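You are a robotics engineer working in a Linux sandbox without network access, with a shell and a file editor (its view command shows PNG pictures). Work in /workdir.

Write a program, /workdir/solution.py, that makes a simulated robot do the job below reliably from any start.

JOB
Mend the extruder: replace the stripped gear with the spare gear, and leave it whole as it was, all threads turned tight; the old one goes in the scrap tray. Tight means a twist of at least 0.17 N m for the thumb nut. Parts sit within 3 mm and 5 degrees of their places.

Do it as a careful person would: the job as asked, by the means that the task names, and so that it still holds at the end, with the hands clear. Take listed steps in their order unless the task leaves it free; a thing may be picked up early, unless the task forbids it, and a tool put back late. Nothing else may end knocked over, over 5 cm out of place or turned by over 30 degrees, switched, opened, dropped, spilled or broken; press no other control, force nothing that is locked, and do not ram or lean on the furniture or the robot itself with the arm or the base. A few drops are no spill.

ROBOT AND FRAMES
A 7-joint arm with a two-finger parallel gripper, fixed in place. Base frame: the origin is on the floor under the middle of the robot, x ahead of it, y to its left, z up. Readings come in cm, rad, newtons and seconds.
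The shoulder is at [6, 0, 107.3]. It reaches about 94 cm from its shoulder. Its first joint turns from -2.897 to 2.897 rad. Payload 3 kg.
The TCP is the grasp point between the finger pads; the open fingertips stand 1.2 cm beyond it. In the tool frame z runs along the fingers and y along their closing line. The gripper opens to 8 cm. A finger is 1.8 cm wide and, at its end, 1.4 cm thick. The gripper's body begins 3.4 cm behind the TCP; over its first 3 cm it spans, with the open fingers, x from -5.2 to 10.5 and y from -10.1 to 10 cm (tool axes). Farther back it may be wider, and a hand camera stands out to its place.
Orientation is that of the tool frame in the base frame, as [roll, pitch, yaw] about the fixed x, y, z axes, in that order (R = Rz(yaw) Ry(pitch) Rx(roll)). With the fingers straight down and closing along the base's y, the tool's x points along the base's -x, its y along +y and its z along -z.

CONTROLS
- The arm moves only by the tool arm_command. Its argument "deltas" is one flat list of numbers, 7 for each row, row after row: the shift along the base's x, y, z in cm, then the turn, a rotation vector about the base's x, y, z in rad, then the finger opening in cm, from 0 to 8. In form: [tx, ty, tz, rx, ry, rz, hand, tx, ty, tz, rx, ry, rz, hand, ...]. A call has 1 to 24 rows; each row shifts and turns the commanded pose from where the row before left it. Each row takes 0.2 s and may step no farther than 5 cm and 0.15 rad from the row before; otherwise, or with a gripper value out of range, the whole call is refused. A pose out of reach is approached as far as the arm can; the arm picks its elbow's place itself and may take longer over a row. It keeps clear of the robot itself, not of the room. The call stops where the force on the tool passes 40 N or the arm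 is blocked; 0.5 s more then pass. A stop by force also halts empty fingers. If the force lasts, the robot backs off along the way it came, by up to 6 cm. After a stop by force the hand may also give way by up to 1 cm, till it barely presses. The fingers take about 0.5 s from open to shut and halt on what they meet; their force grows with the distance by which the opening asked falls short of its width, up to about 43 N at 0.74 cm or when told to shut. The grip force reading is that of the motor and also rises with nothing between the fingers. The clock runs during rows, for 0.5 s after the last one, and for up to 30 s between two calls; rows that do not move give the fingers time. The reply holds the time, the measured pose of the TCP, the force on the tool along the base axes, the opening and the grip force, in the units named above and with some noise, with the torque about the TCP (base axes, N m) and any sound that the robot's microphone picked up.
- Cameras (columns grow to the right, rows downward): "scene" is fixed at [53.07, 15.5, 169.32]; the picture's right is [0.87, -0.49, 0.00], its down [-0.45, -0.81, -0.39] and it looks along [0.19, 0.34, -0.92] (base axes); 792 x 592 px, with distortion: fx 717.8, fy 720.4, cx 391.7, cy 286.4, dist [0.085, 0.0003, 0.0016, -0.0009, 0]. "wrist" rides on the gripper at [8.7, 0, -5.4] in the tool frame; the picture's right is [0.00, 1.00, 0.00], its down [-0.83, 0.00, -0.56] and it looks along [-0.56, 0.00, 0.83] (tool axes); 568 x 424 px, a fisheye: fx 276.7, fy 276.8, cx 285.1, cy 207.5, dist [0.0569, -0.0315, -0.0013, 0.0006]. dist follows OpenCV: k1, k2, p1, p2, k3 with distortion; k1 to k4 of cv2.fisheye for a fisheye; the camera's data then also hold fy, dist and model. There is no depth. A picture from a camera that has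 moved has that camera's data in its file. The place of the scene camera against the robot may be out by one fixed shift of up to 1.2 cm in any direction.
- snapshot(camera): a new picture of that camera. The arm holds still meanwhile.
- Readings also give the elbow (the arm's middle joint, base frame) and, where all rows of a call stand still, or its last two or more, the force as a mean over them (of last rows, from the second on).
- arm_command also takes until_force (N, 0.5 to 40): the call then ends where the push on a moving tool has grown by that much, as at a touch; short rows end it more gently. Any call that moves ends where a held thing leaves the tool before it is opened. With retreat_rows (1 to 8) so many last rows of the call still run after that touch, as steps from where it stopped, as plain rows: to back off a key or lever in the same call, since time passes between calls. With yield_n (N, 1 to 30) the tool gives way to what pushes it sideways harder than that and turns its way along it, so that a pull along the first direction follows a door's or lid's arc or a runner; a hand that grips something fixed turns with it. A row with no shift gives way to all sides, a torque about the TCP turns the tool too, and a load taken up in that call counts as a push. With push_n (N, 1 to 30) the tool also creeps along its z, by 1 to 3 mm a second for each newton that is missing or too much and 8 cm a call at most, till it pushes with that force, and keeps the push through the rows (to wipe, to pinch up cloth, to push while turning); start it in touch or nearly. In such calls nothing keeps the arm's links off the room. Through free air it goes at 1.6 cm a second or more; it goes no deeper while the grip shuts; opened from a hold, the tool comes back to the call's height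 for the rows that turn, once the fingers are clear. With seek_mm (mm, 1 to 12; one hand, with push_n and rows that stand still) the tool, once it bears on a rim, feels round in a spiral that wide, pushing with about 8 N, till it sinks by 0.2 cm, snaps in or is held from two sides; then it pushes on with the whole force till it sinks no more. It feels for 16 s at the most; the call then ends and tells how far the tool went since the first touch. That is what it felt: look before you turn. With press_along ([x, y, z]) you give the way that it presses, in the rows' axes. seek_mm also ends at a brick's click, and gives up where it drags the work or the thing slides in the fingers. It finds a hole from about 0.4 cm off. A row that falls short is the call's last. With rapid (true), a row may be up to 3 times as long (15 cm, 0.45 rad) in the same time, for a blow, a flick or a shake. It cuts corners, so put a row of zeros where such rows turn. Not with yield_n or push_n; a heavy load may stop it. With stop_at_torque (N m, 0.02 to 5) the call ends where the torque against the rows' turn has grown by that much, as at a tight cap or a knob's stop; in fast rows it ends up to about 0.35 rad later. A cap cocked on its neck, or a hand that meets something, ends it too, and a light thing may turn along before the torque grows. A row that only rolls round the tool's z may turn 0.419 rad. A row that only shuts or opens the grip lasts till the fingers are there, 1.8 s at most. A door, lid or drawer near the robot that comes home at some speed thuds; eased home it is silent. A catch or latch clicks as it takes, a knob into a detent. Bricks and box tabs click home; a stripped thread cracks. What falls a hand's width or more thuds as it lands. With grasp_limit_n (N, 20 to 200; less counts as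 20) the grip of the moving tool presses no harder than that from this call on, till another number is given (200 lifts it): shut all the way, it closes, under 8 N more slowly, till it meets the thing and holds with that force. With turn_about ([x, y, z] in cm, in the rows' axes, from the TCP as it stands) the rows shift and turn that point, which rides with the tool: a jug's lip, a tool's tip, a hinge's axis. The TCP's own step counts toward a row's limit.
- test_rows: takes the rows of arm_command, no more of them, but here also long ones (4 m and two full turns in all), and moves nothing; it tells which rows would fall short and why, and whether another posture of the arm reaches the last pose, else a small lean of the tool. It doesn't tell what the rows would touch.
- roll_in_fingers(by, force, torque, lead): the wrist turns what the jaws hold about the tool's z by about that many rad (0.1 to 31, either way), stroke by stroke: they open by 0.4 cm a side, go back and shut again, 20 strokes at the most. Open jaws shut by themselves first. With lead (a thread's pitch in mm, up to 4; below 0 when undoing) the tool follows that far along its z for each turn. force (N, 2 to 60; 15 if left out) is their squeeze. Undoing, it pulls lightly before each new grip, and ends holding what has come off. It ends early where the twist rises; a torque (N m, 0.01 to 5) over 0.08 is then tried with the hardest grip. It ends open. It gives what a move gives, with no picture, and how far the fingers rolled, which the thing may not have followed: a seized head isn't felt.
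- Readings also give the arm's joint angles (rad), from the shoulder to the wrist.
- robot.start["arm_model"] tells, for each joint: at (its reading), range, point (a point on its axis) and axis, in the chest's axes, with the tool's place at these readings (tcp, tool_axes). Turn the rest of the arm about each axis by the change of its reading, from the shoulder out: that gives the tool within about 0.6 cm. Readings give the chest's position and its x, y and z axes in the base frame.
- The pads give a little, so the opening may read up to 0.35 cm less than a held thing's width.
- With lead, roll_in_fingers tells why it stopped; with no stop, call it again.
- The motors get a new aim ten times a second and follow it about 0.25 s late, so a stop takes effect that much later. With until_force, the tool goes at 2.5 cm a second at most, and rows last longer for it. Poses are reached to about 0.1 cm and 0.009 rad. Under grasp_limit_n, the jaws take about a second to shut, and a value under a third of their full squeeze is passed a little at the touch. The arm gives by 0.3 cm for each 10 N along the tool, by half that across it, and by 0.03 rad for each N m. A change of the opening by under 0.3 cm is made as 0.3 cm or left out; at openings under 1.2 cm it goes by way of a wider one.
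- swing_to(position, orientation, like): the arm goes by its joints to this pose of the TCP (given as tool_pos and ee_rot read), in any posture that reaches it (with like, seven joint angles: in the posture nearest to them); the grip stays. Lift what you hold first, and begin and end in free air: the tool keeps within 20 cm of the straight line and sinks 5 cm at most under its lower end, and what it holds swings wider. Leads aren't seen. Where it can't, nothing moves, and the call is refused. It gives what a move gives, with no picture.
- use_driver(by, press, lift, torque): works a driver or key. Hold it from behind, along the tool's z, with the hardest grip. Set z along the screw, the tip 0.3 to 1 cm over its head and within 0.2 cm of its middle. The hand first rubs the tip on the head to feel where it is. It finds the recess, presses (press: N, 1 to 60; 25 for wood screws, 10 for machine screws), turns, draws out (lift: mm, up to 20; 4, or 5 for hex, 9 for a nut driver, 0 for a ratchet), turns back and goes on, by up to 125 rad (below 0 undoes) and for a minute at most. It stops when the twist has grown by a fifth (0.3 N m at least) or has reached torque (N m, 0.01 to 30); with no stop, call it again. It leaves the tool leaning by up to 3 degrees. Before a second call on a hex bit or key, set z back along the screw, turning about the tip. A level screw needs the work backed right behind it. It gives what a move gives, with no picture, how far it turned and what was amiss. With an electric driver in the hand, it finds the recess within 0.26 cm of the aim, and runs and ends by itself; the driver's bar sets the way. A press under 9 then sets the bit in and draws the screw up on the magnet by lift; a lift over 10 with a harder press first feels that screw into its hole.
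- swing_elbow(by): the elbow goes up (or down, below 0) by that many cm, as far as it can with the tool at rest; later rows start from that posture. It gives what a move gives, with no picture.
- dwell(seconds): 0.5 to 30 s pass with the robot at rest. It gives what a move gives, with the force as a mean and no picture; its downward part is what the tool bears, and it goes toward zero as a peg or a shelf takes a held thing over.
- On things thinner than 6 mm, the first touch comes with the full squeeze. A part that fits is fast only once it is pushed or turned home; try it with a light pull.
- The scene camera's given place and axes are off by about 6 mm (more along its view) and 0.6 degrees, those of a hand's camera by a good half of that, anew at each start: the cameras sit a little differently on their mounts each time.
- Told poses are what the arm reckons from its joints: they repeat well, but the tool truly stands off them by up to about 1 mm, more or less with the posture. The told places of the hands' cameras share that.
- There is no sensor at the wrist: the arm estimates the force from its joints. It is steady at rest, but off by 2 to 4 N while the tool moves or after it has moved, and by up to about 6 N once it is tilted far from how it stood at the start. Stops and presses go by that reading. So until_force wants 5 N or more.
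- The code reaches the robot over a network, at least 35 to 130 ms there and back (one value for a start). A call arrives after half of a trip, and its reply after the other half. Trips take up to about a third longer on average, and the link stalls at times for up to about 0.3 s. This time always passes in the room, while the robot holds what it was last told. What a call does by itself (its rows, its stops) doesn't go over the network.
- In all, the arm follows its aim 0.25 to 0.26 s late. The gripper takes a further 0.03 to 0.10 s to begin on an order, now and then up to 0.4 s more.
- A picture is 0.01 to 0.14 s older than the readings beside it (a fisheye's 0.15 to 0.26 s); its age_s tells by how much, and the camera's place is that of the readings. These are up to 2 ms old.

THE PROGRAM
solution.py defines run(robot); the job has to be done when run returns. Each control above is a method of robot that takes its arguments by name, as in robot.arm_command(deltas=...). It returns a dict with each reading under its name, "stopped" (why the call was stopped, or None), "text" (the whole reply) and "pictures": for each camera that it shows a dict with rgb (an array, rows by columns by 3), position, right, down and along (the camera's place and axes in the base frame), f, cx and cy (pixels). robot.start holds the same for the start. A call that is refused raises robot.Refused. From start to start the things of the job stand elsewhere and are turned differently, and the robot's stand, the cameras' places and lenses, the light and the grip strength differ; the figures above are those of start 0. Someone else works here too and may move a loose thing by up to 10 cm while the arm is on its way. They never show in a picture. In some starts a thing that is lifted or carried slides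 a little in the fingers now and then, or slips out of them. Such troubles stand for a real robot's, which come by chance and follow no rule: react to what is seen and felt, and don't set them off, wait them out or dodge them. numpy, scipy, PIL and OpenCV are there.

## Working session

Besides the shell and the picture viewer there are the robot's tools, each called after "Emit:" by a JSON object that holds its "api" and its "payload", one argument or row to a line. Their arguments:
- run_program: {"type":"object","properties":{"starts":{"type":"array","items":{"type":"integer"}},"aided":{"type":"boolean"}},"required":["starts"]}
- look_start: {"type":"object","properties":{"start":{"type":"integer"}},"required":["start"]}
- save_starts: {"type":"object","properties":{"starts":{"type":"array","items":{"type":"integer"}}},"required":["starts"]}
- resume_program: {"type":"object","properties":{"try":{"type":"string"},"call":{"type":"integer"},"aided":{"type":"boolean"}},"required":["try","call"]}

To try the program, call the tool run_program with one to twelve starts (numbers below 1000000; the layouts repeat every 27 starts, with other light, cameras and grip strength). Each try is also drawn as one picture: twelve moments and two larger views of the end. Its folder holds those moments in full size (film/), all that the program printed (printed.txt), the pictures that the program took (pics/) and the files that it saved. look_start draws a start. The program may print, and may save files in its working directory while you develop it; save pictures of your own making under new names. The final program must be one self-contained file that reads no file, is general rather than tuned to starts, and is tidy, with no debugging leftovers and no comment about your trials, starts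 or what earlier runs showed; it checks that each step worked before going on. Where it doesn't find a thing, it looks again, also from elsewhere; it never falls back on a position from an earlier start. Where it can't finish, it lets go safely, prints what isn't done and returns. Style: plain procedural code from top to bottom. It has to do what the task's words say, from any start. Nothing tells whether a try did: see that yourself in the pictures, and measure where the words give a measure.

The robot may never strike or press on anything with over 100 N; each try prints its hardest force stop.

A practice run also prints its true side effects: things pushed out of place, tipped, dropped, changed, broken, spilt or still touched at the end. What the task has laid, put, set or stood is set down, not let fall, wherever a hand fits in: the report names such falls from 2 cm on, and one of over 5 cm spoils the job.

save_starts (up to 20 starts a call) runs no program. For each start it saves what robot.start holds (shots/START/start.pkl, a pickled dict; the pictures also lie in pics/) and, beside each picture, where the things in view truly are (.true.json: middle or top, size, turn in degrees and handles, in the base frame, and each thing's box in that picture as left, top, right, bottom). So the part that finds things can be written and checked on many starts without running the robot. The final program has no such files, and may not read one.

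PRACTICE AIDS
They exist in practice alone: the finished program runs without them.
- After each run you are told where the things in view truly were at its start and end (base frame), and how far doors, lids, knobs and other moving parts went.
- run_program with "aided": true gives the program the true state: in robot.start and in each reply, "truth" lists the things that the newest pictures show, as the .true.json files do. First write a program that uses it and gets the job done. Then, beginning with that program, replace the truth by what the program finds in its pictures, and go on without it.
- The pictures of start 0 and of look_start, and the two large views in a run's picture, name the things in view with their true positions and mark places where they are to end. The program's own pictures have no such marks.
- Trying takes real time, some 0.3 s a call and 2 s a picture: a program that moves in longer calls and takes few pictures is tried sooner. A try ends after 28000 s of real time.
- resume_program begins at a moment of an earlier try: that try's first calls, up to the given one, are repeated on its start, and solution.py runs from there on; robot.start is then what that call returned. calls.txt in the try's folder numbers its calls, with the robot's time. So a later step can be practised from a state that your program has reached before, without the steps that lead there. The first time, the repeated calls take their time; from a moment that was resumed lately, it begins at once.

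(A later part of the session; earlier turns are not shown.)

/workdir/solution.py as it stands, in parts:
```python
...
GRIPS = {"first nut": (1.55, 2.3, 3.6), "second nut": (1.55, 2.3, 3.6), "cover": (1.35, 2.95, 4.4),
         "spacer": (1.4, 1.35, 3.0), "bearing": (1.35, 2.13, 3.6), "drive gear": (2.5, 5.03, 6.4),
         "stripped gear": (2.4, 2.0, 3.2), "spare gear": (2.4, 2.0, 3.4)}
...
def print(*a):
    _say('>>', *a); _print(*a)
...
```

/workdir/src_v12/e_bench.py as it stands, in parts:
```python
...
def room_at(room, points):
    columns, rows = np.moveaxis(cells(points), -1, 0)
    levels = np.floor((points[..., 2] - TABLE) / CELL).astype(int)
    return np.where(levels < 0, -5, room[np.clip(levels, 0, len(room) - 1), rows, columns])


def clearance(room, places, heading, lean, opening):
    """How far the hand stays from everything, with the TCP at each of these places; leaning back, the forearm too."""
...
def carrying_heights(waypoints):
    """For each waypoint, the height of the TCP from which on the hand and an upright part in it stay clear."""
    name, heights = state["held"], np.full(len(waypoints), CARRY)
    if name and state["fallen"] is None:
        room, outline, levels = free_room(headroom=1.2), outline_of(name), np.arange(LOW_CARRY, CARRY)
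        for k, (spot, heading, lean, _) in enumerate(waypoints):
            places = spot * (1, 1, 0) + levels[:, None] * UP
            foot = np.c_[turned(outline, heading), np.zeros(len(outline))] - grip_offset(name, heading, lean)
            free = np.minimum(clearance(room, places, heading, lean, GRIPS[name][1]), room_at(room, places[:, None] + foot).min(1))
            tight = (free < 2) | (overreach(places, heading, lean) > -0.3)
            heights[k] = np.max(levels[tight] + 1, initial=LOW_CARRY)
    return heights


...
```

```bash
cd /workdir && cp -r src src_v13 && ./build.sh final && awk 'length>130{print FILENAME": "FNR": "length}' solution.py; grep -n -i "truth\|debug\|open(\|pickle\|start [0-9]\|trial\|earlier run\|TODO" solution.py; python3 - <<'E'
import ast,re
s=open('/workdir/solution.py').read(); t=ast.parse(s)
names=[n.name for n in t.body if isinstance(n,(ast.FunctionDef,ast.ClassDef))]+[x.id for n in t.body if isinstance(n,ast.Assign) for x in n.targets if isinstance(x,ast.Name)]
print('unused',[n for n in names if len(re.findall(r'\b'+n+r'\b',s))<2])
E
cat src/h_fallen.py
```

```text
1753 solution.py
solution.py: 799: 131
unused []


# ---------------------------------------------------------------- parts that have fallen
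# A fallen part may lie any way up, so its pose is a matrix.

REVERSIBLE = ("cover", "spacer", "bearing")
LEANS = np.array([-1.1, -1.0, -0.9, -0.75, -0.6, -0.45, -0.3, -0.15, 0.0, 0.15, 0.3, 0.4, 0.5])


def toothless(name):
    return [(disc(np.linalg.norm(outline, axis=1).mean()) if len(outline) > 60 else outline, *rest)
            for outline, *rest in SHAPES[name]]


def widest_of(name):
    """The middle of a part's widest prism, and the width of that."""
    outline, low, high, _, _ = max(toothless(name), key=lambda prism: prism[0].max())
    return UP * (low + high) / 2, 2 * outline[:, 1].max()


def tilt_of(name, axis):
    return np.arccos(np.clip(abs(axis[2]) if name in REVERSIBLE else axis[2], -1, 1))


def upright_pose(matrix):
    return np.array([*matrix[:2, 3], TABLE, np.arctan2(matrix[1, 0], matrix[0, 0])])


def lies_over(name, place, half_size):
    pose = state["at"].get(name)
    return pose is not None and (abs(turned(place[:2] - pose[:2], -pose[3])) < half_size).all()


def in_tray(place):
    return lies_over("tray", place, (4.2, 4.7))


def rested(name, matrix):
    """A pose near the table, with the part's lowest point put on what lies beneath that."""
    corners, matrix = corners_of(SHAPES[name], matrix), matrix.copy()
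    lowest = corners[:, 2].min()
    foot = corners[corners[:, 2] < lowest + 0.2].mean(0)
    if lowest < TABLE + 2:
        raised = lies_over("stand", foot, (8.5, 5.0)) or lies_over("cover", foot, (7.6, 1.5))
        matrix[2, 3] += TABLE + (0.8 if raised else TRAY_FLOOR * in_tray(foot)) - lowest
    return matrix


def share_of(views, name, matrix, blur):
    """How well a pose suits the three views that it suits best."""
    return np.sort([compare(view, toothless(name), seen_from(view, matrix), blur)[0] for view in views])[-3:].mean()


def fit_freely(views, name, matrix, blurs, shift=(1, 1, 1), turn=0.4):
    middle = widest_of(name)[0]
    twist = fit(views, toothless(name), lambda view, twist: seen_from(view, matrix @ nudge(twist, middle)),
                np.zeros(6), [*shift, turn, turn, turn / 2 * (name == "cover")], blurs)[0]
    return matrix @ nudge(twist, middle)


def height_on_seat(views, name):
    """How far over its seat the views show a part on its axle or stud; None if they do not show it there."""
    seat = seat_of(name)
    views = [among_others(view, name, seat[2] + 2.5) for view in views]
    matrix = max((frame((*(seat + z * UP), state["at"]["stand"][3])) for z in (0, 0.5, 1, 1.5, 2)),
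                 key=lambda matrix: share_of(views, name, matrix, 3.5))
    matrix = fit_freely(views, name, matrix, (3.5, 2, 2), (0.1, 0.1, 0.5), 0.02)
    shown = share_of(views, name, matrix, 2) > 0.35 and max(colour_shown(view, name, matrix) for view in views) > 0.3
    return max(matrix[2, 3] - seat[2], 0) if shown and np.linalg.norm(matrix[:2, 3] - seat[:2]) < 0.4 else None


def unaccounted(view, colour):
    """A view in which a colour counts only as far as the known things do not account for it."""
    known, alike = among_others(view, None, np.inf)["backdrop"][1::3, 1::3], likeness(view, colour)
    areas = np.bincount(known.ravel(), view["usable"].ravel())
    usual = np.bincount(known.ravel(), (alike * view["usable"]).ravel()) / (areas + 1)
    usual[0] = 0
    return dict(view, **{colour: np.clip(alike - ndimage.maximum_filter(usual[known], 5), 0, 1).astype(np.float32)})


def likely_places(views, name, centre, reach):
    """Rough poses of patches of a part's colour at any height, the likeliest first."""
    colour, _, half_size, rounding = PATCHES[name]
    views, found = [unaccounted(view, colour) for view in views], []
    for z in (0.8, 1.8, 3, 4.5, 6.3, 7.5, 9, 10.5):
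        for pose, score in spot(views, colour, z, half_size, rounding, centre, reach):
            cluttered = state["heights"][tuple(cells(pose)[::-1])] > 0
            distance = np.linalg.norm(pose[:2] - centre[:2])
            if radius_of(pose) < 92 and inland(pose) > -2.5:
                found.append((pose + (0, 0, z, 0), score - 0.5 * cluttered - 0.2 * distance / reach))
    poses = []
    for pose, _ in sorted(found, key=lambda found: -found[1]):
        if all(np.linalg.norm((pose - other)[:3] * (1, 1, 0.4)) > 1 + rounding for other in poses):
            poses.append(pose)
    return poses


def fit_fallen(views, name, rough):
    """The pose, any way up, in which a part near a rough place suits the views best; and how well it does.

    In doubt, it is not upside down, and only a gear rests aslant.
    """
    def likeliest(matrices, blur):
        tilts = np.array([tilt_of(name, matrix[:3, 2]) for matrix in matrices])
        oddness = 0.1 * np.sin(2 * tilts) ** 2 * ("gear" not in name) + 0.06 * (tilts > 2.9)
        return matrices[np.argmax([share_of(views, name, matrix, blur) for matrix in matrices] - oddness)]

    def tipped(matrix, tilt, way):
        return matrix @ nudge(np.array([0, 0, 0, *(tilt * unit(way + np.pi / 2)), 0]), middle)

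    views = [among_others(view, name, max(rough[2], TABLE + 2.5 * in_tray(rough))) for view in views]
    middle = widest_of(name)[0]
    start = frame(rough - (*middle, 0))
    if name == "cover":
        tips = {0: [0], 0.4: [0, np.pi], 0.6: [np.pi / 2, -np.pi / 2], np.pi / 2: [np.pi / 2]}
    else:
        ways = np.arange(0, 2 * np.pi, np.pi / 6)
        tips = {0: [0], np.pi / 4: ways, np.pi / 2: ways, 3 * np.pi / 4: ways, np.pi: [0]}
        start = fit_freely(views, name, start, (8, 6, 5), turn=0)
    starts = [likeliest([tipped(start, tilt, way) for way in ways], 2.5) for tilt, ways in tips.items()]
    best = likeliest([rested(name, fit_freely(views, name, matrix, (5, 3.5, 3.5, 2))) for matrix in starts], 1.6)
    both_ways = [rested(name, fit_freely(views, name, matrix, (3.5, 2, 2, 2))) for matrix in (best, tipped(best, np.pi, 0))]
    best = likeliest([fit_freely(views, name, matrix, (2, 1.2), (1, 1, 0), 0) for matrix in both_ways], 1.2)
    return best, share_of(views, name, best, 2)


def make_out(views, name, centre, least_share):
    """The pose of a fallen part in the views of a place, or None. Among the extruder's parts, less of it shows."""
    best = (None, 0.33)
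    for rough in likely_places(views, name, centre, 16)[:6]:
        matrix, share = fit_fallen(views, name, rough)
        in_the_open = not lies_over("stand", matrix[:3, 3], (10.0, 6.5))
        coloured = np.mean([colour_shown(view, name, matrix) for view in views]) > 0.15
        if share > max(best[1], least_share * in_the_open) and coloured:
            best = (matrix, share)
        if best[1] > 0.65:
            break
    return best[0]


def locate(name):
    """The pose of the fallen part, sought round its last place and then all over the bench; None if it is on its seat."""
    tried, centre = [], state["grid"].mean((0, 1))
    for aside in (0.0, 0.0, 0.3, -0.3, 0.15, -0.15, 0.0, 0.0):
        place = state["fallen"]
        views = look_round(place)
        raised = height_on_seat(views, name) if np.linalg.norm(place[:2] - seat_of(name)[:2]) < 12 else None
        if raised is not None:
            state["fitted"][name], state["raised"][name], state["fallen"] = 0.0, raised, None
            return None
        matrix = make_out(views, name, place, 0.5 - 0.015 * len(tried))
        if matrix is None:
            tried.append(place)
            poses = likely_places(survey(bearing_of(centre) + aside), name, centre, 45) + [seat_of(name), place]
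            state["fallen"] = max(poses, key=lambda pose: all(np.linalg.norm(pose[:2] - old[:2]) > 5 for old in tried))[:3]
            continue
        state["fallen"] = matrix[:3, 3]
        if np.linalg.norm(matrix[:2, 3] - place[:2]) < 6:
            return matrix
    raise Trouble(f"the {name} fell and was not found")


def plan_salvage(name, matrix, room, margin, run_up):
    """The place, heading, lean and opening for gripping a fallen part, and whether that grip can right it.

    A grip across its width can; any other one serves to take the part to where there is room for that.
    """
    axis, best = matrix[:3, 2], (-np.inf, None)
    by_small_wheel = name in ("stripped gear", "spare gear") and axis[2] > 0.95
    middle, width = (1.6 * UP, GRIPS[name][1]) if by_small_wheel else widest_of(name)
    middle = matrix[:3] @ (*middle, 1)
    shifts = [-6.2, -3, 0, 3, 6.2] if name == "cover" else [0]
    shifts, depths = np.reshape(np.meshgrid(shifts, np.arange(-0.4, 0.7, 0.1)), (2, -1))
    tips = middle + shifts[:, None] * matrix[:3, 0] - depths[:, None] * UP
    for heading in np.arange(0, 2 * np.pi, np.pi / 24):
        closing = tool_axes(heading)[:, 1]
        skew = abs(matrix[:3, 0 if name == "cover" else 2] @ closing)
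        across = skew < 0.3
        ends = np.array([-width, width]) / 2 if across else (corners_of(SHAPES[name], matrix) - middle) @ closing
        for lean in LEANS if np.ptp(ends) < 6.5 else ():
            axes = tool_axes(heading, lean)
            tilt = min(tilt_of(name, tool_axes(0, other) @ axes.T @ axis) for other in LEANS[2:]) if across else np.pi
            places = tips - 1.2 * axes[:, 2] + closing * (ends.min() + ends.max()) / 2
            bite = depths + 0.45 * abs(axis[2]) + 0.6 * abs(np.sin(lean))
            fitting = ((bite >= 0.25) & within_reach(places, heading, lean)
                       & within_reach(places - run_up * axes[:, 2], heading, lean))
            for old_place, old_axes in state["tried grips"]:
                fitting &= (np.linalg.norm(places - old_place, axis=1) > 2) | (np.trace(axes.T @ old_axes) < 2.9)
            for gap in (1.4, 0.8):
                free = clearance(room, places - 0.1 * UP, heading, lean, np.ptp(ends) + gap)
                score = (np.minimum(free, 1.5) + gap + 2 * np.minimum(bite, 0.7) - 4 * max(tilt, 0.2)
                         - 4 * skew * np.sqrt(abs(1 - skew ** 2)) - 0.5 * abs(lean) - 0.1 * abs(shifts))
                score[(free < margin) | ~fitting] = -np.inf
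                if score.max() > best[0]:
                    best = (score.max(), (places[score.argmax()], heading, lean, np.ptp(ends) + gap, across))
    return best[1]


def plan_raking(name, matrix):
    """The place, heading and lean for pressing the shut fingers on a part, and the way along which to draw it; or None.

    The way ends where the usual grip is free; a cover that stands on its edge is drawn crosswise, to lay it flat.
    """
    room, yaw = free_room(name, headroom=0, tallest=7), upright_pose(matrix)[3]
    middle, corners = matrix[:3] @ (*widest_of(name)[0], 1), corners_of(SHAPES[name], matrix)
    top = np.array([*middle[:2], min(corners[:, 2].max(), middle[2] + 1.5)])
    ways = np.c_[np.vstack([disc(4.0), disc(7.0), disc(10.0)]), np.zeros(72)]
    ends = (top + ways)[:, :2]
    grips = np.c_[ends, np.full(len(ends), TABLE + GRIPS[name][0])]
    free = np.max([clearance(room, grips, yaw + hold, 0.0, GRIPS[name][2]) for hold in holds_of(name)], axis=0)
    free = np.minimum(free, room_at(room, corners * (1, 1, 0) + TABLE * UP + ways[:, None]).min(1))
    costs = (risk_of_ways(room, top[:2], ends) + 6 * risk_at(room, ends) - 3 * np.minimum(free, 2)
             + 0.2 * np.linalg.norm(ways, axis=1) + abs(ways @ matrix[:3, 0] * matrix[2, 1]))
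    for k in sorted(np.nonzero((free > 0.7) & (radius_of(ends) < 78) & (inland(ends) > 3))[0], key=lambda k: costs[k])[:4]:
        for lean in sorted(LEANS, key=abs):
            for heading in bearing_of(top) + np.arange(0, 2 * np.pi, np.pi / 12):
                places = top - tool_axes(heading, lean) @ (0.9 * np.sign(lean), 0, 1.2) + np.outer(np.linspace(0, 1, 5), ways[k])
                if within_reach(places, heading, lean).all() and clearance(room, places, heading, lean, 0).min() > 0.6:
                    return places[0], heading, lean, ways[k]
    return None


def rake(name, matrix):
    """Draw a part out into the open under the fingertips. Returns whether the hand had room for that."""
    plan = plan_raking(name, matrix)
    if plan:
        place, heading, lean, way = plan
        travel(place + 1.5 * UP, heading, lean, 0.0)
        feel_to(max(place[2] - 1.5, lowest_height(lean)), 5, 0.13)
        move(state["aim"] - 0.1 * UP)
        feel_way(state["aim"] + way, 20)
        state["fallen"] = state["tcp"].copy()
        straighten()
    return plan is not None


def salvage(name, matrix):
    """Take a fallen part up from wherever it lies; if it lies flat and low, it may be raked out instead.

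    The map errs on the high side, so where it leaves no room the hand feels its way into less.
    To get under the stand's plate, the fingers take a run-up along their own length.
    """
    clear_map(name, upright_pose(matrix))
    low = corners_of(SHAPES[name], matrix)[:, 2].max() < TABLE + 3.5
    for tallest, margin, run_up in ((np.inf, 0.4, 0), (7, 0.4, 0), (7, 0.2, 4), (7, -0.3, 4), (2, -0.6, 0)):
        if low and (name == "cover" or margin < 0 and abs(matrix[2, 2]) > 0.8) and rake(name, matrix):
            return
        plan = plan_salvage(name, matrix, free_room(name, headroom=0, tallest=tallest, eaves=run_up), margin, run_up)
        if plan:
            break
    else:
        raise Trouble(f"the hand cannot get at the fallen {name}")
    place, heading, lean, opening, across = plan
    axes = tool_axes(heading, lean)
    outside = place - run_up * axes[:, 2]
    state["tried grips"].append((place, axes))
    travel(outside + (not run_up) * 3 * UP, heading, lean, opening)
    grasp(name, place, (GRIPS[name][1] - 0.5 if across else 0.6, opening - 0.3))
    state.update(held=name, hold=0.0, rightable=across)
    state["tried grips"], state["in hand"] = [], np.c_[axes.T @ matrix[:3, :3], axes.T @ (matrix[:3, 3] - place)]
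    if feel_way(outside, 12) or feel_to(max(place[2] + 3, CARRY), 12):
        raise Mishap(f"the {name} sticks on its way up")


def lay_down(name):
    """Set the salvaged part down on bare table, so nearly upright that it rights itself, if the grip allows that."""
    def touch_height(lean):
        return TABLE - corners_of(SHAPES[name], tool_axes(0, lean) @ state["in hand"])[:, 2].min()

    def tilt(lean):
        return tilt_of(name, tool_axes(0, lean) @ state["in hand"][:, 2]) if state["rightable"] else 1 + abs(lean - state["lean"])

    def cost(lean):
        gap = max(lowest_height(lean) - touch_height(lean), 0)
        return max(tilt(lean), 0.45) + 0.05 * tilt(lean) + 0.2 * gap + 9 * (gap > 1.5)

    for lean in sorted(LEANS, key=cost):
        plan = plan_parking(name, lean, (tool_axes(0, lean) @ state["in hand"])[0, 3], 12 * (tilt(lean) > 0.2))
        if plan:
            break
    else:
        raise Trouble(f"there is no room on the table for the {name}")
    place, heading = plan
    height = max(touch_height(lean), lowest_height(lean))
    travel(np.array([*place[:2], height + 4]), heading, lean, None)
    feel_for_table(height, 1.5)
    state["held"], state["fallen"] = None, place + tool_axes(heading, lean) @ state["in hand"][:, 3]
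    set_grip(min(state["reading"]["grip_width"] + 2.0, 8.0))
    straighten()


def stands_ready(name, matrix):
    """Whether a fallen part stands upright on the table where it can be taken as usual; if so, its place is noted."""
    if tilt_of(name, matrix[:3, 2]) > 0.2 or corners_of(SHAPES[name], matrix)[:, 2].min() > TABLE + 0.1:
        return False
    note(name, upright_pose(matrix))
    plan = plan_grip(name)
    if plan and (not plan[2] or name == "cover") and find(name):
        return True
    del state["at"][name]
    return False


def retrieve(name):
    """Find a part that has fallen, and see to it that it stands upright on bare table."""
    for _ in range(10):
        if state["held"]:
            lay_down(name)
        matrix = locate(name)
        if matrix is None:
            take_off(name)
            return park(name)
        if stands_ready(name, matrix):
            return state.update(fallen=None)
        salvage(name, matrix)
    raise Trouble(f"the {name} does not stand upright")
```

```bash
cd /workdir && python3 - <<'E'
p='src/e_bench.py'; s=open(p).read()
old='''            free = np.minimum(clearance(room, places, heading, lean, GRIPS[name][1]), room_at(room, places[:, None] + foot).min(1))
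'''
new='''            free = clearance(room, places, heading, lean, GRIPS[name][1])
            free = np.minimum(free, room_at(room, places[:, None] + foot).min(1))
'''
assert old in s
open(p,'w').write(s.replace(old,new))
E
rm -r src_v13; cp -r src src_v13; ./build.sh final && awk 'length>130{print FILENAME": "FNR": "length}' solution.py; cp solution.py final_v13.py; md5sum solution.py
```

```text
1754 solution.py
4abbaea7c2272e1138154bc57a124a50  solution.py
```

Emit:
{"api": "run_program", "payload": {
  "starts": [600,601,602,603,604,605,606,607,608,609,610,611]
}}

```text
start 600: the program ran to its end; ended at 1093 s after 557 calls; force stops 0; side effects: none; picture: runs/038_start600/film.png
truly, at the start (base frame, cm): extruder stand middle [51.7, 47.9, 81.5], turned 9.0 degrees; motor pinion middle [47.9, 47.3, 82.5], turned 9.0 degrees; spare gear middle [65.7, 39.6, 77.0], turned -110.0 degrees; drive gear middle [54.2, 48.3, 82.8], turned 9.0 degrees; gear cover middle [51.7, 47.9, 85.5], turned 9.0 degrees; thumb nut middle [45.4, 46.9, 86.6], turned 9.0 degrees; thumb nut middle [58.0, 48.9, 86.6], turned 9.0 degrees; stripped gear middle [50.9, 47.8, 82.6], turned 9.0 degrees; scrap tray top [32.5, 59.4, 76.4], turned -45.0 degrees
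truly, at the end (base frame, cm): extruder stand middle [51.6, 47.8, 81.5], turned 7.0 degrees; motor pinion middle [47.9, 47.3, 82.5], turned 7.0 degrees; spare gear middle [50.9, 47.7, 82.6], turned 97.0 degrees; drive gear middle [54.1, 48.1, 82.8], turned -3.0 degrees; gear cover middle [51.6, 47.9, 85.5], turned 7.0 degrees; thumb nut middle [45.3, 47.0, 86.6], turned 84.0 degrees; thumb nut middle [58.0, 48.6, 86.6], turned 122.0 degrees; stripped gear middle [33.1, 58.9, 77.4], turned 121.0 degrees; scrap tray top [32.5, 59.4, 76.4], turned -45.0 degrees; scrap tray middle [32.5, 59.4, 77.2], turned -45.0 degrees; tangled failed print middle [69.7, 47.0, 76.7], turned -45.0 degrees; bed up button middle [76.9, 49.2, 81.2], slid to -0.0 (shut 0.0, open 0.2); bed down button middle [79.2, 47.0, 81.2], slid to -0.0 (shut 0.0, open 0.2); motors free button middle [81.4, 44.8, 81.2], slid to -0.0 (shut 0.0, open 0.2); home button middle [80.2, 52.5, 81.2], slid to -0.0 (shut 0.0, open 0.2)
truly, parts that move: kitchen scale tare button slides from 0 (shut) to 2 (open) mm: -0 at the start, -0 to -0 on the way, -0 at the end; fan dial turns from -60 (shut) to 60 (open) degrees: -60 at the start, -60 to -60 on the way, -60 at the end; motors free button slides from 0 (shut) to 2 (open) mm: -0 at the start, -0 to -0 on the way, -0 at the end; bed down button slides from 0 (shut) to 2 (open) mm: -0 at the start, -0 to -0 on the way, -0 at the end; stop button slides from 0 (shut) to 2 (open) mm: -0 at the start, -0 to -0 on the way, -0 at the end; bed up button slides from 0 (shut) to 2 (open) mm: -0 at the start, -0 to -0 on the way, -0 at the end; file dial turns from -30 (shut) to 30 (open) degrees: -30 at the start, -30 to -30 on the way, -30 at the end; home button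 slides from 0 (shut) to 2 (open) mm: -0 at the start, -0 to -0 on the way, -0 at the end
The extruder is mended.

start 601: the program ran to its end; ended at 1249 s after 618 calls; force stops 0; side effects: none; picture: runs/038_start601/film.png
truly, at the start (base frame, cm): extruder stand middle [52.6, 41.2, 81.5], turned -28.0 degrees; motor pinion middle [49.2, 43.0, 82.5], turned -28.0 degrees; spare gear middle [68.7, 37.6, 77.0], turned 31.0 degrees; drive gear middle [54.8, 40.0, 82.8], turned -28.0 degrees; gear cover middle [52.6, 41.2, 85.5], turned -28.0 degrees; thumb nut middle [46.9, 44.2, 86.6], turned -28.0 degrees; thumb nut middle [58.2, 38.2, 86.6], turned -28.0 degrees; stripped gear middle [51.9, 41.5, 82.6], turned -28.0 degrees; scrap tray top [39.6, 52.3, 76.4], turned -45.0 degrees; scrap tray middle [39.6, 52.3, 77.2], turned -45.0 degrees; orange filament spool middle [31.1, 66.5, 79.1], turned -30.0 degrees
truly, at the end (base frame, cm): extruder stand middle [52.6, 41.2, 81.5], turned -27.0 degrees; motor pinion middle [49.2, 43.0, 82.5], turned -27.0 degrees; spare gear middle [51.9, 41.6, 82.6], turned -27.0 degrees; drive gear middle [54.9, 40.1, 82.8], turned -28.0 degrees; gear cover middle [52.6, 41.2, 85.5], turned -27.0 degrees; thumb nut middle [46.9, 44.1, 86.6], turned 30.0 degrees; thumb nut middle [58.3, 38.3, 86.6], turned 70.0 degrees; stripped gear middle [38.9, 52.0, 77.4], turned -60.0 degrees; scrap tray top [39.6, 52.3, 76.4], turned -45.0 degrees; scrap tray middle [39.6, 52.3, 77.2], turned -45.0 degrees; tangled failed print middle [76.7, 40.0, 76.7], turned -45.0 degrees; orange filament spool middle [31.1, 66.5, 79.1], turned -30.0 degrees; bed up button middle [84.0, 42.2, 81.2], slid to -0.0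 (shut 0.0, open 0.2)
truly, parts that move: kitchen scale tare button slides from 0 (shut) to 2 (open) mm: -0 at the start, -0 to -0 on the way, -0 at the end; bed up button slides from 0 (shut) to 2 (open) mm: -0 at the start, -0 to -0 on the way, -0 at the end; bed down button slides from 0 (shut) to 2 (open) mm: -0 at the start, -0 to -0 on the way, -0 at the end; motors free button slides from 0 (shut) to 2 (open) mm: -0 at the start, -0 to -0 on the way, -0 at the end; stop button slides from 0 (shut) to 2 (open) mm: -0 at the start, -0 to -0 on the way, -0 at the end; fan dial turns from -60 (shut) to 60 (open) degrees: -60 at the start, -60 to -60 on the way, -60 at the end; file dial turns from -30 (shut) to 30 (open) degrees: -30 at the start, -30 to -30 on the way, -30 at the end; home button slides from 0 (shut) to 2 (open) mm: -0 at the start, -0 to -0 on the way, -0 at the end
Trying again: the cover slipped from the fingers.
The extruder is mended.

start 602: the program ran to its end; ended at 1119 s after 566 calls; force stops 0; side effects: none; picture: runs/038_start602/film.png
truly, at the start (base frame, cm): extruder stand middle [61.1, 52.4, 81.5], turned -69.0 degrees; motor pinion middle [59.7, 55.9, 82.5], turned -69.0 degrees; spare gear middle [71.6, 38.1, 77.0], turned -30.0 degrees; drive gear middle [62.0, 50.0, 82.8], turned -69.0 degrees; gear cover middle [61.1, 52.4, 85.5], turned -69.0 degrees; thumb nut middle [58.8, 58.3, 86.6], turned -69.0 degrees; thumb nut middle [63.3, 46.4, 86.6], turned -69.0 degrees; stripped gear middle [60.8, 53.1, 82.6], turned -69.0 degrees; scrap tray top [39.6, 59.4, 76.4], turned -45.0 degrees
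truly, at the end (base frame, cm): extruder stand middle [61.1, 52.3, 81.5], turned -69.0 degrees; motor pinion middle [59.8, 55.9, 82.5], turned -70.0 degrees; spare gear middle [60.8, 53.1, 82.6], turned -43.0 degrees; drive gear middle [62.0, 50.0, 82.8], turned -58.0 degrees; gear cover middle [61.1, 52.4, 85.5], turned -69.0 degrees; thumb nut middle [58.8, 58.3, 86.6], turned -14.0 degrees; thumb nut middle [63.4, 46.3, 86.6], turned 73.0 degrees; stripped gear middle [39.6, 59.4, 77.4], turned -44.0 degrees; scrap tray top [39.6, 59.4, 76.4], turned -45.0 degrees; scrap tray middle [39.6, 59.4, 77.2], turned -45.0 degrees; tangled failed print middle [76.7, 47.0, 76.7], turned -45.0 degrees
truly, parts that move: kitchen scale tare button slides from 0 (shut) to 2 (open) mm: -0 at the start, -0 to -0 on the way, -0 at the end; bed down button slides from 0 (shut) to 2 (open) mm: -0 at the start, -0 to -0 on the way, -0 at the end; bed up button slides from 0 (shut) to 2 (open) mm: -0 at the start, -0 to -0 on the way, -0 at the end; motors free button slides from 0 (shut) to 2 (open) mm: -0 at the start, -0 to -0 on the way, -0 at the end; fan dial turns from -60 (shut) to 60 (open) degrees: -60 at the start, -60 to -60 on the way, -60 at the end; stop button slides from 0 (shut) to 2 (open) mm: -0 at the start, -0 to -0 on the way, -0 at the end; file dial turns from -30 (shut) to 30 (open) degrees: -30 at the start, -30 to -30 on the way, -30 at the end; home button slides from 0 (shut) to 2 (open) mm: -0 at the start, -0 to -0 on the way, -0 at the end
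The extruder is mended.

start 603: the program ran to its end; ended at 1243 s after 668 calls; force stops 0; side effects: none; picture: runs/038_start603/film.png
truly, at the start (base frame, cm): extruder stand middle [49.9, 61.4, 81.5], turned 16.0 degrees; motor pinion middle [46.3, 60.4, 82.5], turned 16.0 degrees; spare gear middle [63.9, 37.7, 77.0], turned 144.0 degrees; drive gear middle [52.4, 62.1, 82.8], turned 16.0 degrees; gear cover middle [49.9, 61.4, 85.5], turned 16.0 degrees; thumb nut middle [43.8, 59.7, 86.6], turned 16.0 degrees; thumb nut middle [56.1, 63.2, 86.6], turned 16.0 degrees; stripped gear middle [49.2, 61.2, 82.6], turned 16.0 degrees; scrap tray top [32.5, 66.5, 76.4], turned -45.0 degrees
truly, at the end (base frame, cm): extruder stand middle [49.7, 61.3, 81.5], turned 17.0 degrees; motor pinion middle [46.1, 60.2, 82.5], turned 17.0 degrees; spare gear middle [49.0, 61.1, 82.6], turned -99.0 degrees; drive gear middle [52.2, 62.1, 82.8], turned 28.0 degrees; gear cover middle [49.7, 61.4, 85.5], turned 17.0 degrees; thumb nut middle [43.6, 59.5, 86.6], turned 70.0 degrees; thumb nut middle [55.9, 63.2, 86.6], turned 89.0 degrees; stripped gear middle [32.5, 66.6, 77.4], turned 120.0 degrees; scrap tray top [32.5, 66.5, 76.4], turned -45.0 degrees; scrap tray middle [32.5, 66.5, 77.2], turned -45.0 degrees; tangled failed print middle [69.7, 54.1, 76.7], turned -45.0 degrees
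truly, parts that move: bed up button slides from 0 (shut) to 2 (open) mm: -0 at the start, -0 to -0 on the way, -0 at the end; bed down button slides from 0 (shut) to 2 (open) mm: -0 at the start, -0 to -0 on the way, -0 at the end; motors free button slides from 0 (shut) to 2 (open) mm: -0 at the start, -0 to -0 on the way, -0 at the end; stop button slides from 0 (shut) to 2 (open) mm: -0 at the start, -0 to -0 on the way, -0 at the end; fan dial turns from -60 (shut) to 60 (open) degrees: -60 at the start, -60 to -60 on the way, -60 at the end; file dial turns from -30 (shut) to 30 (open) degrees: -30 at the start, -30 to -30 on the way, -30 at the end; home button slides from 0 (shut) to 2 (open) mm: -0 at the start, -0 to -0 on the way, -0 at the end; heat button slides from 0 (shut) to 2 (open) mm: -0 at the start, -0 to -0 on the way, -0 at the end
Trying again: the spare gear has to be gripped anew.
The extruder is mended.

start 604: the program ran to its end; ended at 1196 s after 616 calls; force stops 0; side effects: none; picture: runs/038_start604/film.png
truly, at the start (base frame, cm): extruder stand middle [59.5, 50.8, 81.5], turned -77.0 degrees; motor pinion middle [58.6, 54.5, 82.5], turned -77.0 degrees; spare gear middle [52.4, 29.4, 77.0], turned 162.0 degrees; drive gear middle [60.1, 48.4, 82.8], turned -77.0 degrees; gear cover middle [59.5, 50.8, 85.5], turned -77.0 degrees; thumb nut middle [58.0, 57.1, 86.6], turned -77.0 degrees; thumb nut middle [60.9, 44.6, 86.6], turned -77.0 degrees; stripped gear middle [59.3, 51.6, 82.6], turned -77.0 degrees; scrap tray top [44.3, 47.2, 76.4], turned -128.0 degrees
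truly, at the end (base frame, cm): extruder stand middle [59.2, 50.8, 81.5], turned -78.0 degrees; motor pinion middle [58.4, 54.5, 82.5], turned -78.0 degrees; spare gear middle [59.0, 51.6, 82.6], turned -78.0 degrees; drive gear middle [59.7, 48.3, 82.8], turned -78.0 degrees; gear cover middle [59.2, 50.8, 85.5], turned -78.0 degrees; thumb nut middle [57.8, 57.1, 86.6], turned -42.0 degrees; thumb nut middle [60.5, 44.5, 86.6], turned 18.0 degrees; stripped gear middle [44.4, 47.2, 77.4], turned -128.0 degrees; scrap tray top [44.3, 47.2, 76.4], turned -128.0 degrees; scrap tray middle [44.3, 47.2, 77.2], turned -128.0 degrees; tangled failed print middle [62.5, 29.0, 76.7], turned -90.0 degrees; bed up button middle [69.2, 25.4, 81.2], slid to -0.0 (shut 0.0, open 0.2); bed down button middle [69.2, 22.3, 81.2], slid to -0.0 (shut 0.0, open 0.2); motors free button middle [69.2, 19.1, 81.2], slid to -0.0 (shut 0.0, open 0.2); home button middle [73.8, 25.4, 81.2], slid to -0.0 (shut 0.0, open 0.2); heat button middle [73.8, 22.3, 81.2], slid to -0.0 (shut 0.0, open 0.2)
truly, parts that move: bed up button slides from 0 (shut) to 2 (open) mm: -0 at the start, -0 to -0 on the way, -0 at the end; bed down button slides from 0 (shut) to 2 (open) mm: -0 at the start, -0 to -0 on the way, -0 at the end; motors free button slides from 0 (shut) to 2 (open) mm: -0 at the start, -0 to -0 on the way, -0 at the end; stop button slides from 0 (shut) to 2 (open) mm: -0 at the start, -0 to -0 on the way, -0 at the end; home button slides from 0 (shut) to 2 (open) mm: -0 at the start, -0 to -0 on the way, -0 at the end; heat button slides from 0 (shut) to 2 (open) mm: -0 at the start, -0 to -0 on the way, -0 at the end; feed button slides from 0 (shut) to 2 (open) mm: -0 at the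 start, -0 to -0 on the way, -0 at the end; kitchen scale tare button slides from 0 (shut) to 2 (open) mm: -0 at the start, -0 to -0 on the way, -0 at the end
Trying again: the cover slipped from the fingers.
Trying again: the fingers did not get hold of the second nut.
The extruder is mended.

start 605: the program ran to its end; ended at 1271 s after 626 calls; force stops 0; side effects: none; picture: runs/038_start605/film.png
truly, at the start (base frame, cm): extruder stand middle [52.2, 60.9, 81.5], turned -35.0 degrees; motor pinion middle [49.0, 63.1, 82.5], turned -35.0 degrees; spare gear middle [64.1, 50.7, 77.0], turned -36.0 degrees; drive gear middle [54.2, 59.5, 82.8], turned -35.0 degrees; axle spacer middle [51.5, 61.4, 84.3], turned -35.0 degrees; thrust bearing middle [54.2, 59.5, 84.5], turned -35.0 degrees; gear cover middle [52.2, 60.9, 85.5], turned -35.0 degrees; thumb nut middle [46.9, 64.6, 86.6], turned -35.0 degrees; thumb nut middle [57.4, 57.2, 86.6], turned -35.0 degrees; stripped gear middle [51.5, 61.4, 82.6], turned -35.0 degrees; scrap tray top [36.1, 70.0, 76.4], turned -45.0 degrees
truly, at the end (base frame, cm): extruder stand middle [52.1, 60.7, 81.5], turned -37.0 degrees; motor pinion middle [49.0, 62.9, 82.5], turned -37.0 degrees; spare gear middle [51.5, 61.1, 82.6], turned -153.0 degrees; drive gear middle [54.1, 59.1, 82.8], turned -15.0 degrees; thrust bearing middle [54.1, 59.1, 84.5], turned -37.0 degrees; gear cover middle [52.1, 60.6, 85.5], turned -37.0 degrees; thumb nut middle [47.0, 64.5, 86.6], turned 5.0 degrees; thumb nut middle [57.2, 56.8, 86.6], turned 76.0 degrees; stripped gear middle [36.7, 69.5, 77.4], turned -45.0 degrees; scrap tray top [36.1, 70.0, 76.4], turned -45.0 degrees; scrap tray middle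 [36.1, 70.0, 77.2], turned -45.0 degrees
truly, parts that move: bed down button slides from 0 (shut) to 2 (open) mm: -0 at the start, -0 to -0 on the way, -0 at the end; motors free button slides from 0 (shut) to 2 (open) mm: -0 at the start, -0 to -0 on the way, -0 at the end; fan dial turns from -60 (shut) to 60 (open) degrees: -60 at the start, -60 to -60 on the way, -60 at the end; bed up button slides from 0 (shut) to 2 (open) mm: -0 at the start, -0 to -0 on the way, -0 at the end; stop button slides from 0 (shut) to 2 (open) mm: -0 at the start, -0 to -0 on the way, -0 at the end; file dial turns from -30 (shut) to 30 (open) degrees: -30 at the start, -30 to -30 on the way, -30 at the end; home button slides from 0 (shut) to 2 (open) mm: -0 at the start, -0 to -0 on the way, -0 at the end; kitchen scale tare button slides from 0 (shut) to 2 (open) mm: -0 at the start, -0 to -0 on the way, -0 at the end
Trying again: the fingers did not get hold of the spare gear.
Trying again: the spare gear has to be gripped anew.
The extruder is mended.

start 606: the program ran to its end; ended at 1098 s after 570 calls; force stops 0; side effects: none; picture: runs/038_start606/film.png
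truly, at the start (base frame, cm): extruder stand middle [64.9, 47.8, 81.5], turned -43.0 degrees; motor pinion middle [62.1, 50.4, 82.5], turned -43.0 degrees; spare gear middle [55.0, 39.9, 77.0], turned -168.0 degrees; drive gear middle [66.8, 46.1, 82.8], turned -43.0 degrees; gear cover middle [64.9, 47.8, 85.5], turned -43.0 degrees; thumb nut middle [60.2, 52.2, 86.6], turned -43.0 degrees; thumb nut middle [69.6, 43.4, 86.6], turned -43.0 degrees; stripped gear middle [64.3, 48.3, 82.6], turned -43.0 degrees; scrap tray top [43.1, 55.9, 76.4], turned -45.0 degrees
truly, at the end (base frame, cm): extruder stand middle [64.7, 47.6, 81.5], turned -44.0 degrees; motor pinion middle [62.0, 50.3, 82.5], turned -43.0 degrees; spare gear middle [64.2, 48.2, 82.6], turned -70.0 degrees; drive gear middle [66.5, 45.9, 82.8], turned -44.0 degrees; gear cover middle [64.7, 47.6, 85.5], turned -43.0 degrees; thumb nut middle [60.1, 52.1, 86.6], turned 22.0 degrees; thumb nut middle [69.4, 43.2, 86.6], turned 104.0 degrees; stripped gear middle [43.0, 56.0, 77.4], turned -45.0 degrees; scrap tray top [43.1, 55.9, 76.4], turned -45.0 degrees; scrap tray middle [43.1, 55.9, 77.2], turned -45.0 degrees; tangled failed print middle [80.3, 43.5, 76.7], turned -45.0 degrees
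truly, parts that move: kitchen scale tare button slides from 0 (shut) to 2 (open) mm: -0 at the start, -0 to -0 on the way, -0 at the end; bed down button slides from 0 (shut) to 2 (open) mm: -0 at the start, -0 to -0 on the way, -0 at the end; bed up button slides from 0 (shut) to 2 (open) mm: -0 at the start, -0 to -0 on the way, -0 at the end; motors free button slides from 0 (shut) to 2 (open) mm: -0 at the start, -0 to -0 on the way, -0 at the end; fan dial turns from -60 (shut) to 60 (open) degrees: -60 at the start, -60 to -60 on the way, -60 at the end; stop button slides from 0 (shut) to 2 (open) mm: -0 at the start, -0 to -0 on the way, -0 at the end; file dial turns from -30 (shut) to 30 (open) degrees: -30 at the start, -30 to -30 on the way, -30 at the end; home button slides from 0 (shut) to 2 (open) mm: -0 at the start, -0 to -0 on the way, -0 at the end
The extruder is mended.

start 607: the program ran to its end; ended at 1286 s after 638 calls; force stops 0; side effects: none; picture: runs/038_start607/film.png
truly, at the start (base frame, cm): extruder stand middle [67.6, 45.2, 81.5], turned 8.0 degrees; motor pinion middle [63.8, 44.6, 82.5], turned 8.0 degrees; spare gear middle [69.6, 19.9, 77.0], turned -149.0 degrees; drive gear middle [70.1, 45.5, 82.8], turned 8.0 degrees; axle spacer middle [66.8, 45.1, 84.3], turned 8.0 degrees; thrust bearing middle [70.1, 45.5, 84.5], turned 8.0 degrees; gear cover middle [67.6, 45.2, 85.5], turned 8.0 degrees; thumb nut middle [61.3, 44.3, 86.6], turned 8.0 degrees; thumb nut middle [73.9, 46.1, 86.6], turned 8.0 degrees; stripped gear middle [66.8, 45.1, 82.6], turned 8.0 degrees; scrap tray top [43.1, 48.8, 76.4], turned -45.0 degrees
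truly, at the end (base frame, cm): extruder stand middle [67.4, 45.1, 81.5], turned 8.0 degrees; motor pinion middle [63.7, 44.5, 82.5], turned 9.0 degrees; spare gear middle [66.7, 45.0, 82.6], turned -171.0 degrees; drive gear middle [69.9, 45.4, 82.8], turned 8.0 degrees; axle spacer middle [66.6, 45.0, 84.3], turned 29.0 degrees; thrust bearing middle [69.9, 45.5, 84.5], turned 8.0 degrees; gear cover middle [67.4, 45.1, 85.5], turned 8.0 degrees; thumb nut middle [61.1, 44.1, 86.6], turned 69.0 degrees; thumb nut middle [73.8, 46.0, 86.6], turned 124.0 degrees; stripped gear middle [43.1, 48.9, 77.4], turned 135.0 degrees; scrap tray top [43.1, 48.8, 76.4], turned -45.0 degrees; scrap tray middle [43.1, 48.8, 77.2], turned -45.0 degrees; tangled failed print middle [80.3, 36.4, 76.7], turned -45.0 degrees; orange filament spool middle [34.6, 62.9, 79.1], turned -30.0 degrees; bed up button middle [87.5, 38.6, 81.2], slid to -0.0 (shut 0.0, open 0.2)
truly, parts that move: kitchen scale tare button slides from 0 (shut) to 2 (open) mm: -0 at the start, -0 to -0 on the way, -0 at the end; bed up button slides from 0 (shut) to 2 (open) mm: -0 at the start, -0 to -0 on the way, -0 at the end; bed down button slides from 0 (shut) to 2 (open) mm: -0 at the start, -0 to -0 on the way, -0 at the end; motors free button slides from 0 (shut) to 2 (open) mm: -0 at the start, -0 to -0 on the way, -0 at the end; stop button slides from 0 (shut) to 2 (open) mm: -0 at the start, -0 to -0 on the way, -0 at the end; home button slides from 0 (shut) to 2 (open) mm: -0 at the start, -0 to -0 on the way, -0 at the end
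Trying again: the spacer slipped from the fingers.
The extruder is mended.

start 608: the program ran to its end; ended at 1479 s after 763 calls; force stops 0; side effects: none; picture: runs/038_start608/film.png
truly, at the start (base frame, cm): extruder stand middle [56.8, 60.2, 81.5], turned -54.0 degrees; motor pinion middle [54.6, 63.3, 82.5], turned -54.0 degrees; spare gear middle [58.5, 36.1, 77.0], turned -149.0 degrees; drive gear middle [58.3, 58.1, 82.8], turned -54.0 degrees; gear cover middle [56.8, 60.2, 85.5], turned -54.0 degrees; thumb nut middle [53.1, 65.4, 86.6], turned -54.0 degrees; thumb nut middle [60.6, 55.0, 86.6], turned -54.0 degrees; stripped gear middle [56.4, 60.8, 82.6], turned -54.0 degrees; scrap tray top [46.3, 48.0, 76.4], turned 125.0 degrees; scrap tray middle [46.3, 48.0, 77.2], turned 125.0 degrees
truly, at the end (base frame, cm): extruder stand middle [56.6, 59.9, 81.5], turned -54.0 degrees; motor pinion middle [54.4, 63.0, 82.5], turned -55.0 degrees; spare gear middle [56.1, 60.5, 82.6], turned -145.0 degrees; drive gear middle [58.1, 57.8, 82.8], turned -55.0 degrees; gear cover middle [56.6, 59.9, 85.5], turned -54.0 degrees; thumb nut middle [52.9, 65.1, 86.6], turned 155.0 degrees; thumb nut middle [60.3, 54.7, 86.6], turned 7.0 degrees; stripped gear middle [46.2, 48.1, 77.4], turned -116.0 degrees; scrap tray top [46.3, 48.0, 76.4], turned 125.0 degrees; scrap tray middle [46.3, 48.0, 77.2], turned 125.0 degrees; tangled failed print middle [73.2, 50.6, 76.7], turned -45.0 degrees
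truly, parts that move: kitchen scale tare button slides from 0 (shut) to 2 (open) mm: -0 at the start, -0 to -0 on the way, -0 at the end; bed up button slides from 0 (shut) to 2 (open) mm: -0 at the start, -0 to -0 on the way, -0 at the end; bed down button slides from 0 (shut) to 2 (open) mm: -0 at the start, -0 to -0 on the way, -0 at the end; motors free button slides from 0 (shut) to 2 (open) mm: -0 at the start, -0 to -0 on the way, -0 at the end; stop button slides from 0 (shut) to 2 (open) mm: -0 at the start, -0 to -0 on the way, -0 at the end; fan dial turns from -60 (shut) to 60 (open) degrees: -60 at the start, -60 to -60 on the way, -60 at the end; home button slides from 0 (shut) to 2 (open) mm: -0 at the start, -0 to -0 on the way, -0 at the end; heat button slides from 0 (shut) to 2 (open) mm: -0 at the start, -0 to -0 on the way, -0 at the end
Trying again: the first nut slipped from the fingers.
Trying again: something is in the hand's way.
Trying again: the fingers met something on their way to the first nut.
Trying again: the cover slipped from the fingers.
Trying again: the first nut slipped from the fingers.
The extruder is mended.

start 609: the program ran to its end; ended at 1174 s after 583 calls; force stops 0; side effects: none; picture: runs/038_start609/film.png
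truly, at the start (base frame, cm): extruder stand middle [41.1, 64.8, 81.5], turned -46.0 degrees; motor pinion middle [38.4, 67.6, 82.5], turned -46.0 degrees; spare gear middle [52.6, 34.4, 77.0], turned 121.0 degrees; drive gear middle [42.9, 63.0, 82.8], turned -46.0 degrees; axle spacer middle [40.5, 65.4, 84.3], turned -46.0 degrees; thrust bearing middle [42.9, 63.0, 84.5], turned -46.0 degrees; gear cover middle [41.1, 64.8, 85.5], turned -46.0 degrees; thumb nut middle [36.6, 69.4, 86.6], turned -46.0 degrees; thumb nut middle [45.6, 60.3, 86.6], turned -46.0 degrees; stripped gear middle [40.5, 65.4, 82.6], turned -46.0 degrees; scrap tray top [32.9, 46.6, 76.4], turned 44.0 degrees
truly, at the end (base frame, cm): extruder stand middle [41.0, 64.7, 81.5], turned -46.0 degrees; motor pinion middle [38.4, 67.4, 82.5], turned -46.0 degrees; spare gear middle [40.4, 65.2, 82.6], turned -136.0 degrees; drive gear middle [42.8, 62.8, 82.8], turned -46.0 degrees; gear cover middle [41.0, 64.7, 85.5], turned -46.0 degrees; thumb nut middle [36.5, 69.3, 86.6], turned 18.0 degrees; thumb nut middle [45.5, 60.1, 86.6], turned 12.0 degrees; stripped gear middle [32.8, 46.6, 77.4], turned -106.0 degrees; scrap tray top [32.9, 46.6, 76.4], turned 44.0 degrees; scrap tray middle [32.9, 46.6, 77.2], turned 44.0 degrees; tangled failed print middle [59.0, 50.6, 76.7], turned -45.0 degrees; bed up button middle [66.3, 52.8, 81.2], slid to -0.0 (shut 0.0, open 0.2); extruder leaflet middle [55.3, 78.8, 89.3], turned -55.0 degrees; orange filament spool middle [13.4, 77.1, 79.1], turned -30.0 degrees; bed down button middle [68.5, 50.6, 81.2], slid to -0.0 (shut 0.0, open 0.2); home button middle [69.6, 56.0, 81.2], slid to -0.0 (shut 0.0, open 0.2)
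truly, parts that move: bed up button slides from 0 (shut) to 2 (open) mm: -0 at the start, -0 to -0 on the way, -0 at the end; kitchen scale tare button slides from 0 (shut) to 2 (open) mm: -0 at the start, -0 to -0 on the way, -0 at the end; bed down button slides from 0 (shut) to 2 (open) mm: -0 at the start, -0 to -0 on the way, -0 at the end; motors free button slides from 0 (shut) to 2 (open) mm: -0 at the start, -0 to -0 on the way, -0 at the end; stop button slides from 0 (shut) to 2 (open) mm: -0 at the start, -0 to -0 on the way, -0 at the end; fan dial turns from -60 (shut) to 60 (open) degrees: -60 at the start, -60 to -60 on the way, -60 at the end; home button slides from 0 (shut) to 2 (open) mm: -0 at the start, -0 to -0 on the way, -0 at the end; heat button slides from 0 (shut) to 2 (open) mm: -0 at the start, -0 to -0 on the way, -0 at the end
Trying again: the fingers did not get hold of the cover.
The extruder is mended.

start 610: the program ran to its end; ended at 1394 s after 734 calls; force stops 0; side effects: none; picture: runs/038_start610/film.png
truly, at the start (base frame, cm): extruder stand middle [60.0, 38.4, 81.5], turned -34.0 degrees; motor pinion middle [56.9, 40.5, 82.5], turned -34.0 degrees; spare gear middle [44.5, 26.7, 77.0], turned -10.0 degrees; drive gear middle [62.1, 37.0, 82.8], turned -34.0 degrees; gear cover middle [60.0, 38.4, 85.5], turned -34.0 degrees; thumb nut middle [54.7, 41.9, 86.6], turned -34.0 degrees; thumb nut middle [65.4, 34.8, 86.6], turned -34.0 degrees; stripped gear middle [59.4, 38.8, 82.6], turned -34.0 degrees; scrap tray top [66.2, 16.4, 76.4], turned 36.0 degrees; orange filament spool middle [34.6, 48.8, 79.1], turned -30.0 degrees; kitchen scale tare button middle [48.0, 60.1, 77.9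], slid to -0.0 (shut 0.0, open 0.2); kitchen scale middle [50.2, 70.0, 76.9], turned -45.0 degrees
truly, at the end (base frame, cm): extruder stand middle [60.1, 38.2, 81.5], turned -33.0 degrees; motor pinion middle [56.9, 40.3, 82.5], turned -33.0 degrees; spare gear middle [59.4, 38.6, 82.6], turned 147.0 degrees; drive gear middle [62.2, 36.8, 82.8], turned -33.0 degrees; gear cover middle [60.1, 38.2, 85.5], turned -33.0 degrees; thumb nut middle [54.7, 41.7, 86.6], turned -168.0 degrees; thumb nut middle [65.4, 34.7, 86.6], turned 35.0 degrees; stripped gear middle [66.3, 16.5, 77.4], turned -144.0 degrees; scrap tray top [66.2, 16.4, 76.4], turned 36.0 degrees; orange filament spool middle [34.6, 48.8, 79.1], turned -30.0 degrees; scrap tray middle [66.2, 16.4, 77.2], turned 36.0 degrees; extruder leaflet middle [75.8, 50.4, 89.3], turned -48.0 degrees; kitchen scale tare button middle [48.0, 60.1, 77.9], slid to -0.0 (shut 0.0, open 0.2); tangled failed print middle [80.2, 22.3, 76.7], turned -45.0 degrees; bed up button middle [87.5, 24.5, 81.2], slid to -0.0 (shut 0.0, open 0.2)
truly, parts that move: kitchen scale tare button slides from 0 (shut) to 2 (open) mm: -0 at the start, -0 to -0 on the way, -0 at the end; bed up button slides from 0 (shut) to 2 (open) mm: -0 at the start, -0 to -0 on the way, -0 at the end; bed down button slides from 0 (shut) to 2 (open) mm: -0 at the start, -0 to -0 on the way, -0 at the end; motors free button slides from 0 (shut) to 2 (open) mm: -0 at the start, -0 to -0 on the way, -0 at the end; home button slides from 0 (shut) to 2 (open) mm: -0 at the start, -0 to -0 on the way, -0 at the end; stop button slides from 0 (shut) to 2 (open) mm: -0 at the start, -0 to -0 on the way, -0 at the end; heat button slides from 0 (shut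) to 2 (open) mm: -0 at the start, -0 to -0 on the way, -0 at the end
Trying again: the bearing has to be gripped anew.
Trying again: the bearing has to be gripped anew.
The extruder is mended.

start 611: the program ran to its end; ended at 1277 s after 636 calls; force stops 0; side effects: none; picture: runs/038_start611/film.png
truly, at the start (base frame, cm): extruder stand middle [64.1, 47.4, 81.5], turned -51.0 degrees; motor pinion middle [61.7, 50.4, 82.5], turned -51.0 degrees; spare gear middle [80.0, 43.1, 77.0], turned 6.0 degrees; drive gear middle [65.7, 45.4, 82.8], turned -51.0 degrees; gear cover middle [64.1, 47.4, 85.5], turned -51.0 degrees; thumb nut middle [60.1, 52.4, 86.6], turned -51.0 degrees; thumb nut middle [68.1, 42.4, 86.6], turned -51.0 degrees; stripped gear middle [63.6, 48.0, 82.6], turned -51.0 degrees; scrap tray top [50.2, 62.9, 76.4], turned -45.0 degrees; scrap tray middle [50.2, 62.9, 77.2], turned -45.0 degrees; orange filament spool middle [41.7, 77.1, 79.1], turned -30.0 degrees
truly, at the end (base frame, cm): extruder stand middle [64.1, 47.3, 81.5], turned -52.0 degrees; motor pinion middle [61.8, 50.3, 82.5], turned -52.0 degrees; spare gear middle [63.6, 48.0, 82.6], turned -115.0 degrees; drive gear middle [65.6, 45.3, 82.8], turned -52.0 degrees; gear cover middle [64.1, 47.4, 85.5], turned -52.0 degrees; thumb nut middle [60.1, 52.4, 86.6], turned 1.0 degrees; thumb nut middle [68.0, 42.3, 86.6], turned -3.0 degrees; stripped gear middle [50.4, 63.0, 77.4], turned -44.0 degrees; scrap tray top [50.2, 62.9, 76.4], turned -45.0 degrees; scrap tray middle [50.2, 62.9, 77.2], turned -45.0 degrees
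truly, parts that move: bed up button slides from 0 (shut) to 2 (open) mm: -0 at the start, -0 to -0 on the way, -0 at the end; bed down button slides from 0 (shut) to 2 (open) mm: -0 at the start, -0 to -0 on the way, -0 at the end; motors free button slides from 0 (shut) to 2 (open) mm: -0 at the start, -0 to -0 on the way, -0 at the end; home button slides from 0 (shut) to 2 (open) mm: -0 at the start, -0 to -0 on the way, -0 at the end; kitchen scale tare button slides from 0 (shut) to 2 (open) mm: -0 at the start, -0 to -0 on the way, -0 at the end; stop button slides from 0 (shut) to 2 (open) mm: -0 at the start, -0 to -0 on the way, -0 at the end; fan dial turns from -60 (shut) to 60 (open) degrees: -60 at the start, -60 to -60 on the way, -60 at the end; heat button slides from 0 (shut) to 2 (open) mm: -0 at the start, -0 to -0 on the way, -0 at the end
The extruder is mended.
```

```bash
cd /workdir; ls runs/038_start608/film; python3 -c "
import cv2; print(cv2.imread('runs/038_start608/film.png').shape)"; ls runs/038_start608/pics | tail -4
```

```text
00_0s.png
01_64s.png
02_100s.png
03_171s.png
04_249s.png
05_351s.png
06_486s.png
07_672s.png
08_876s.png
09_1086s.png
10_1275s.png
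11_1479s.png
(1000, 1280, 3)
806_wrist.json
806_wrist.png
820_wrist.json
820_wrist.png
```

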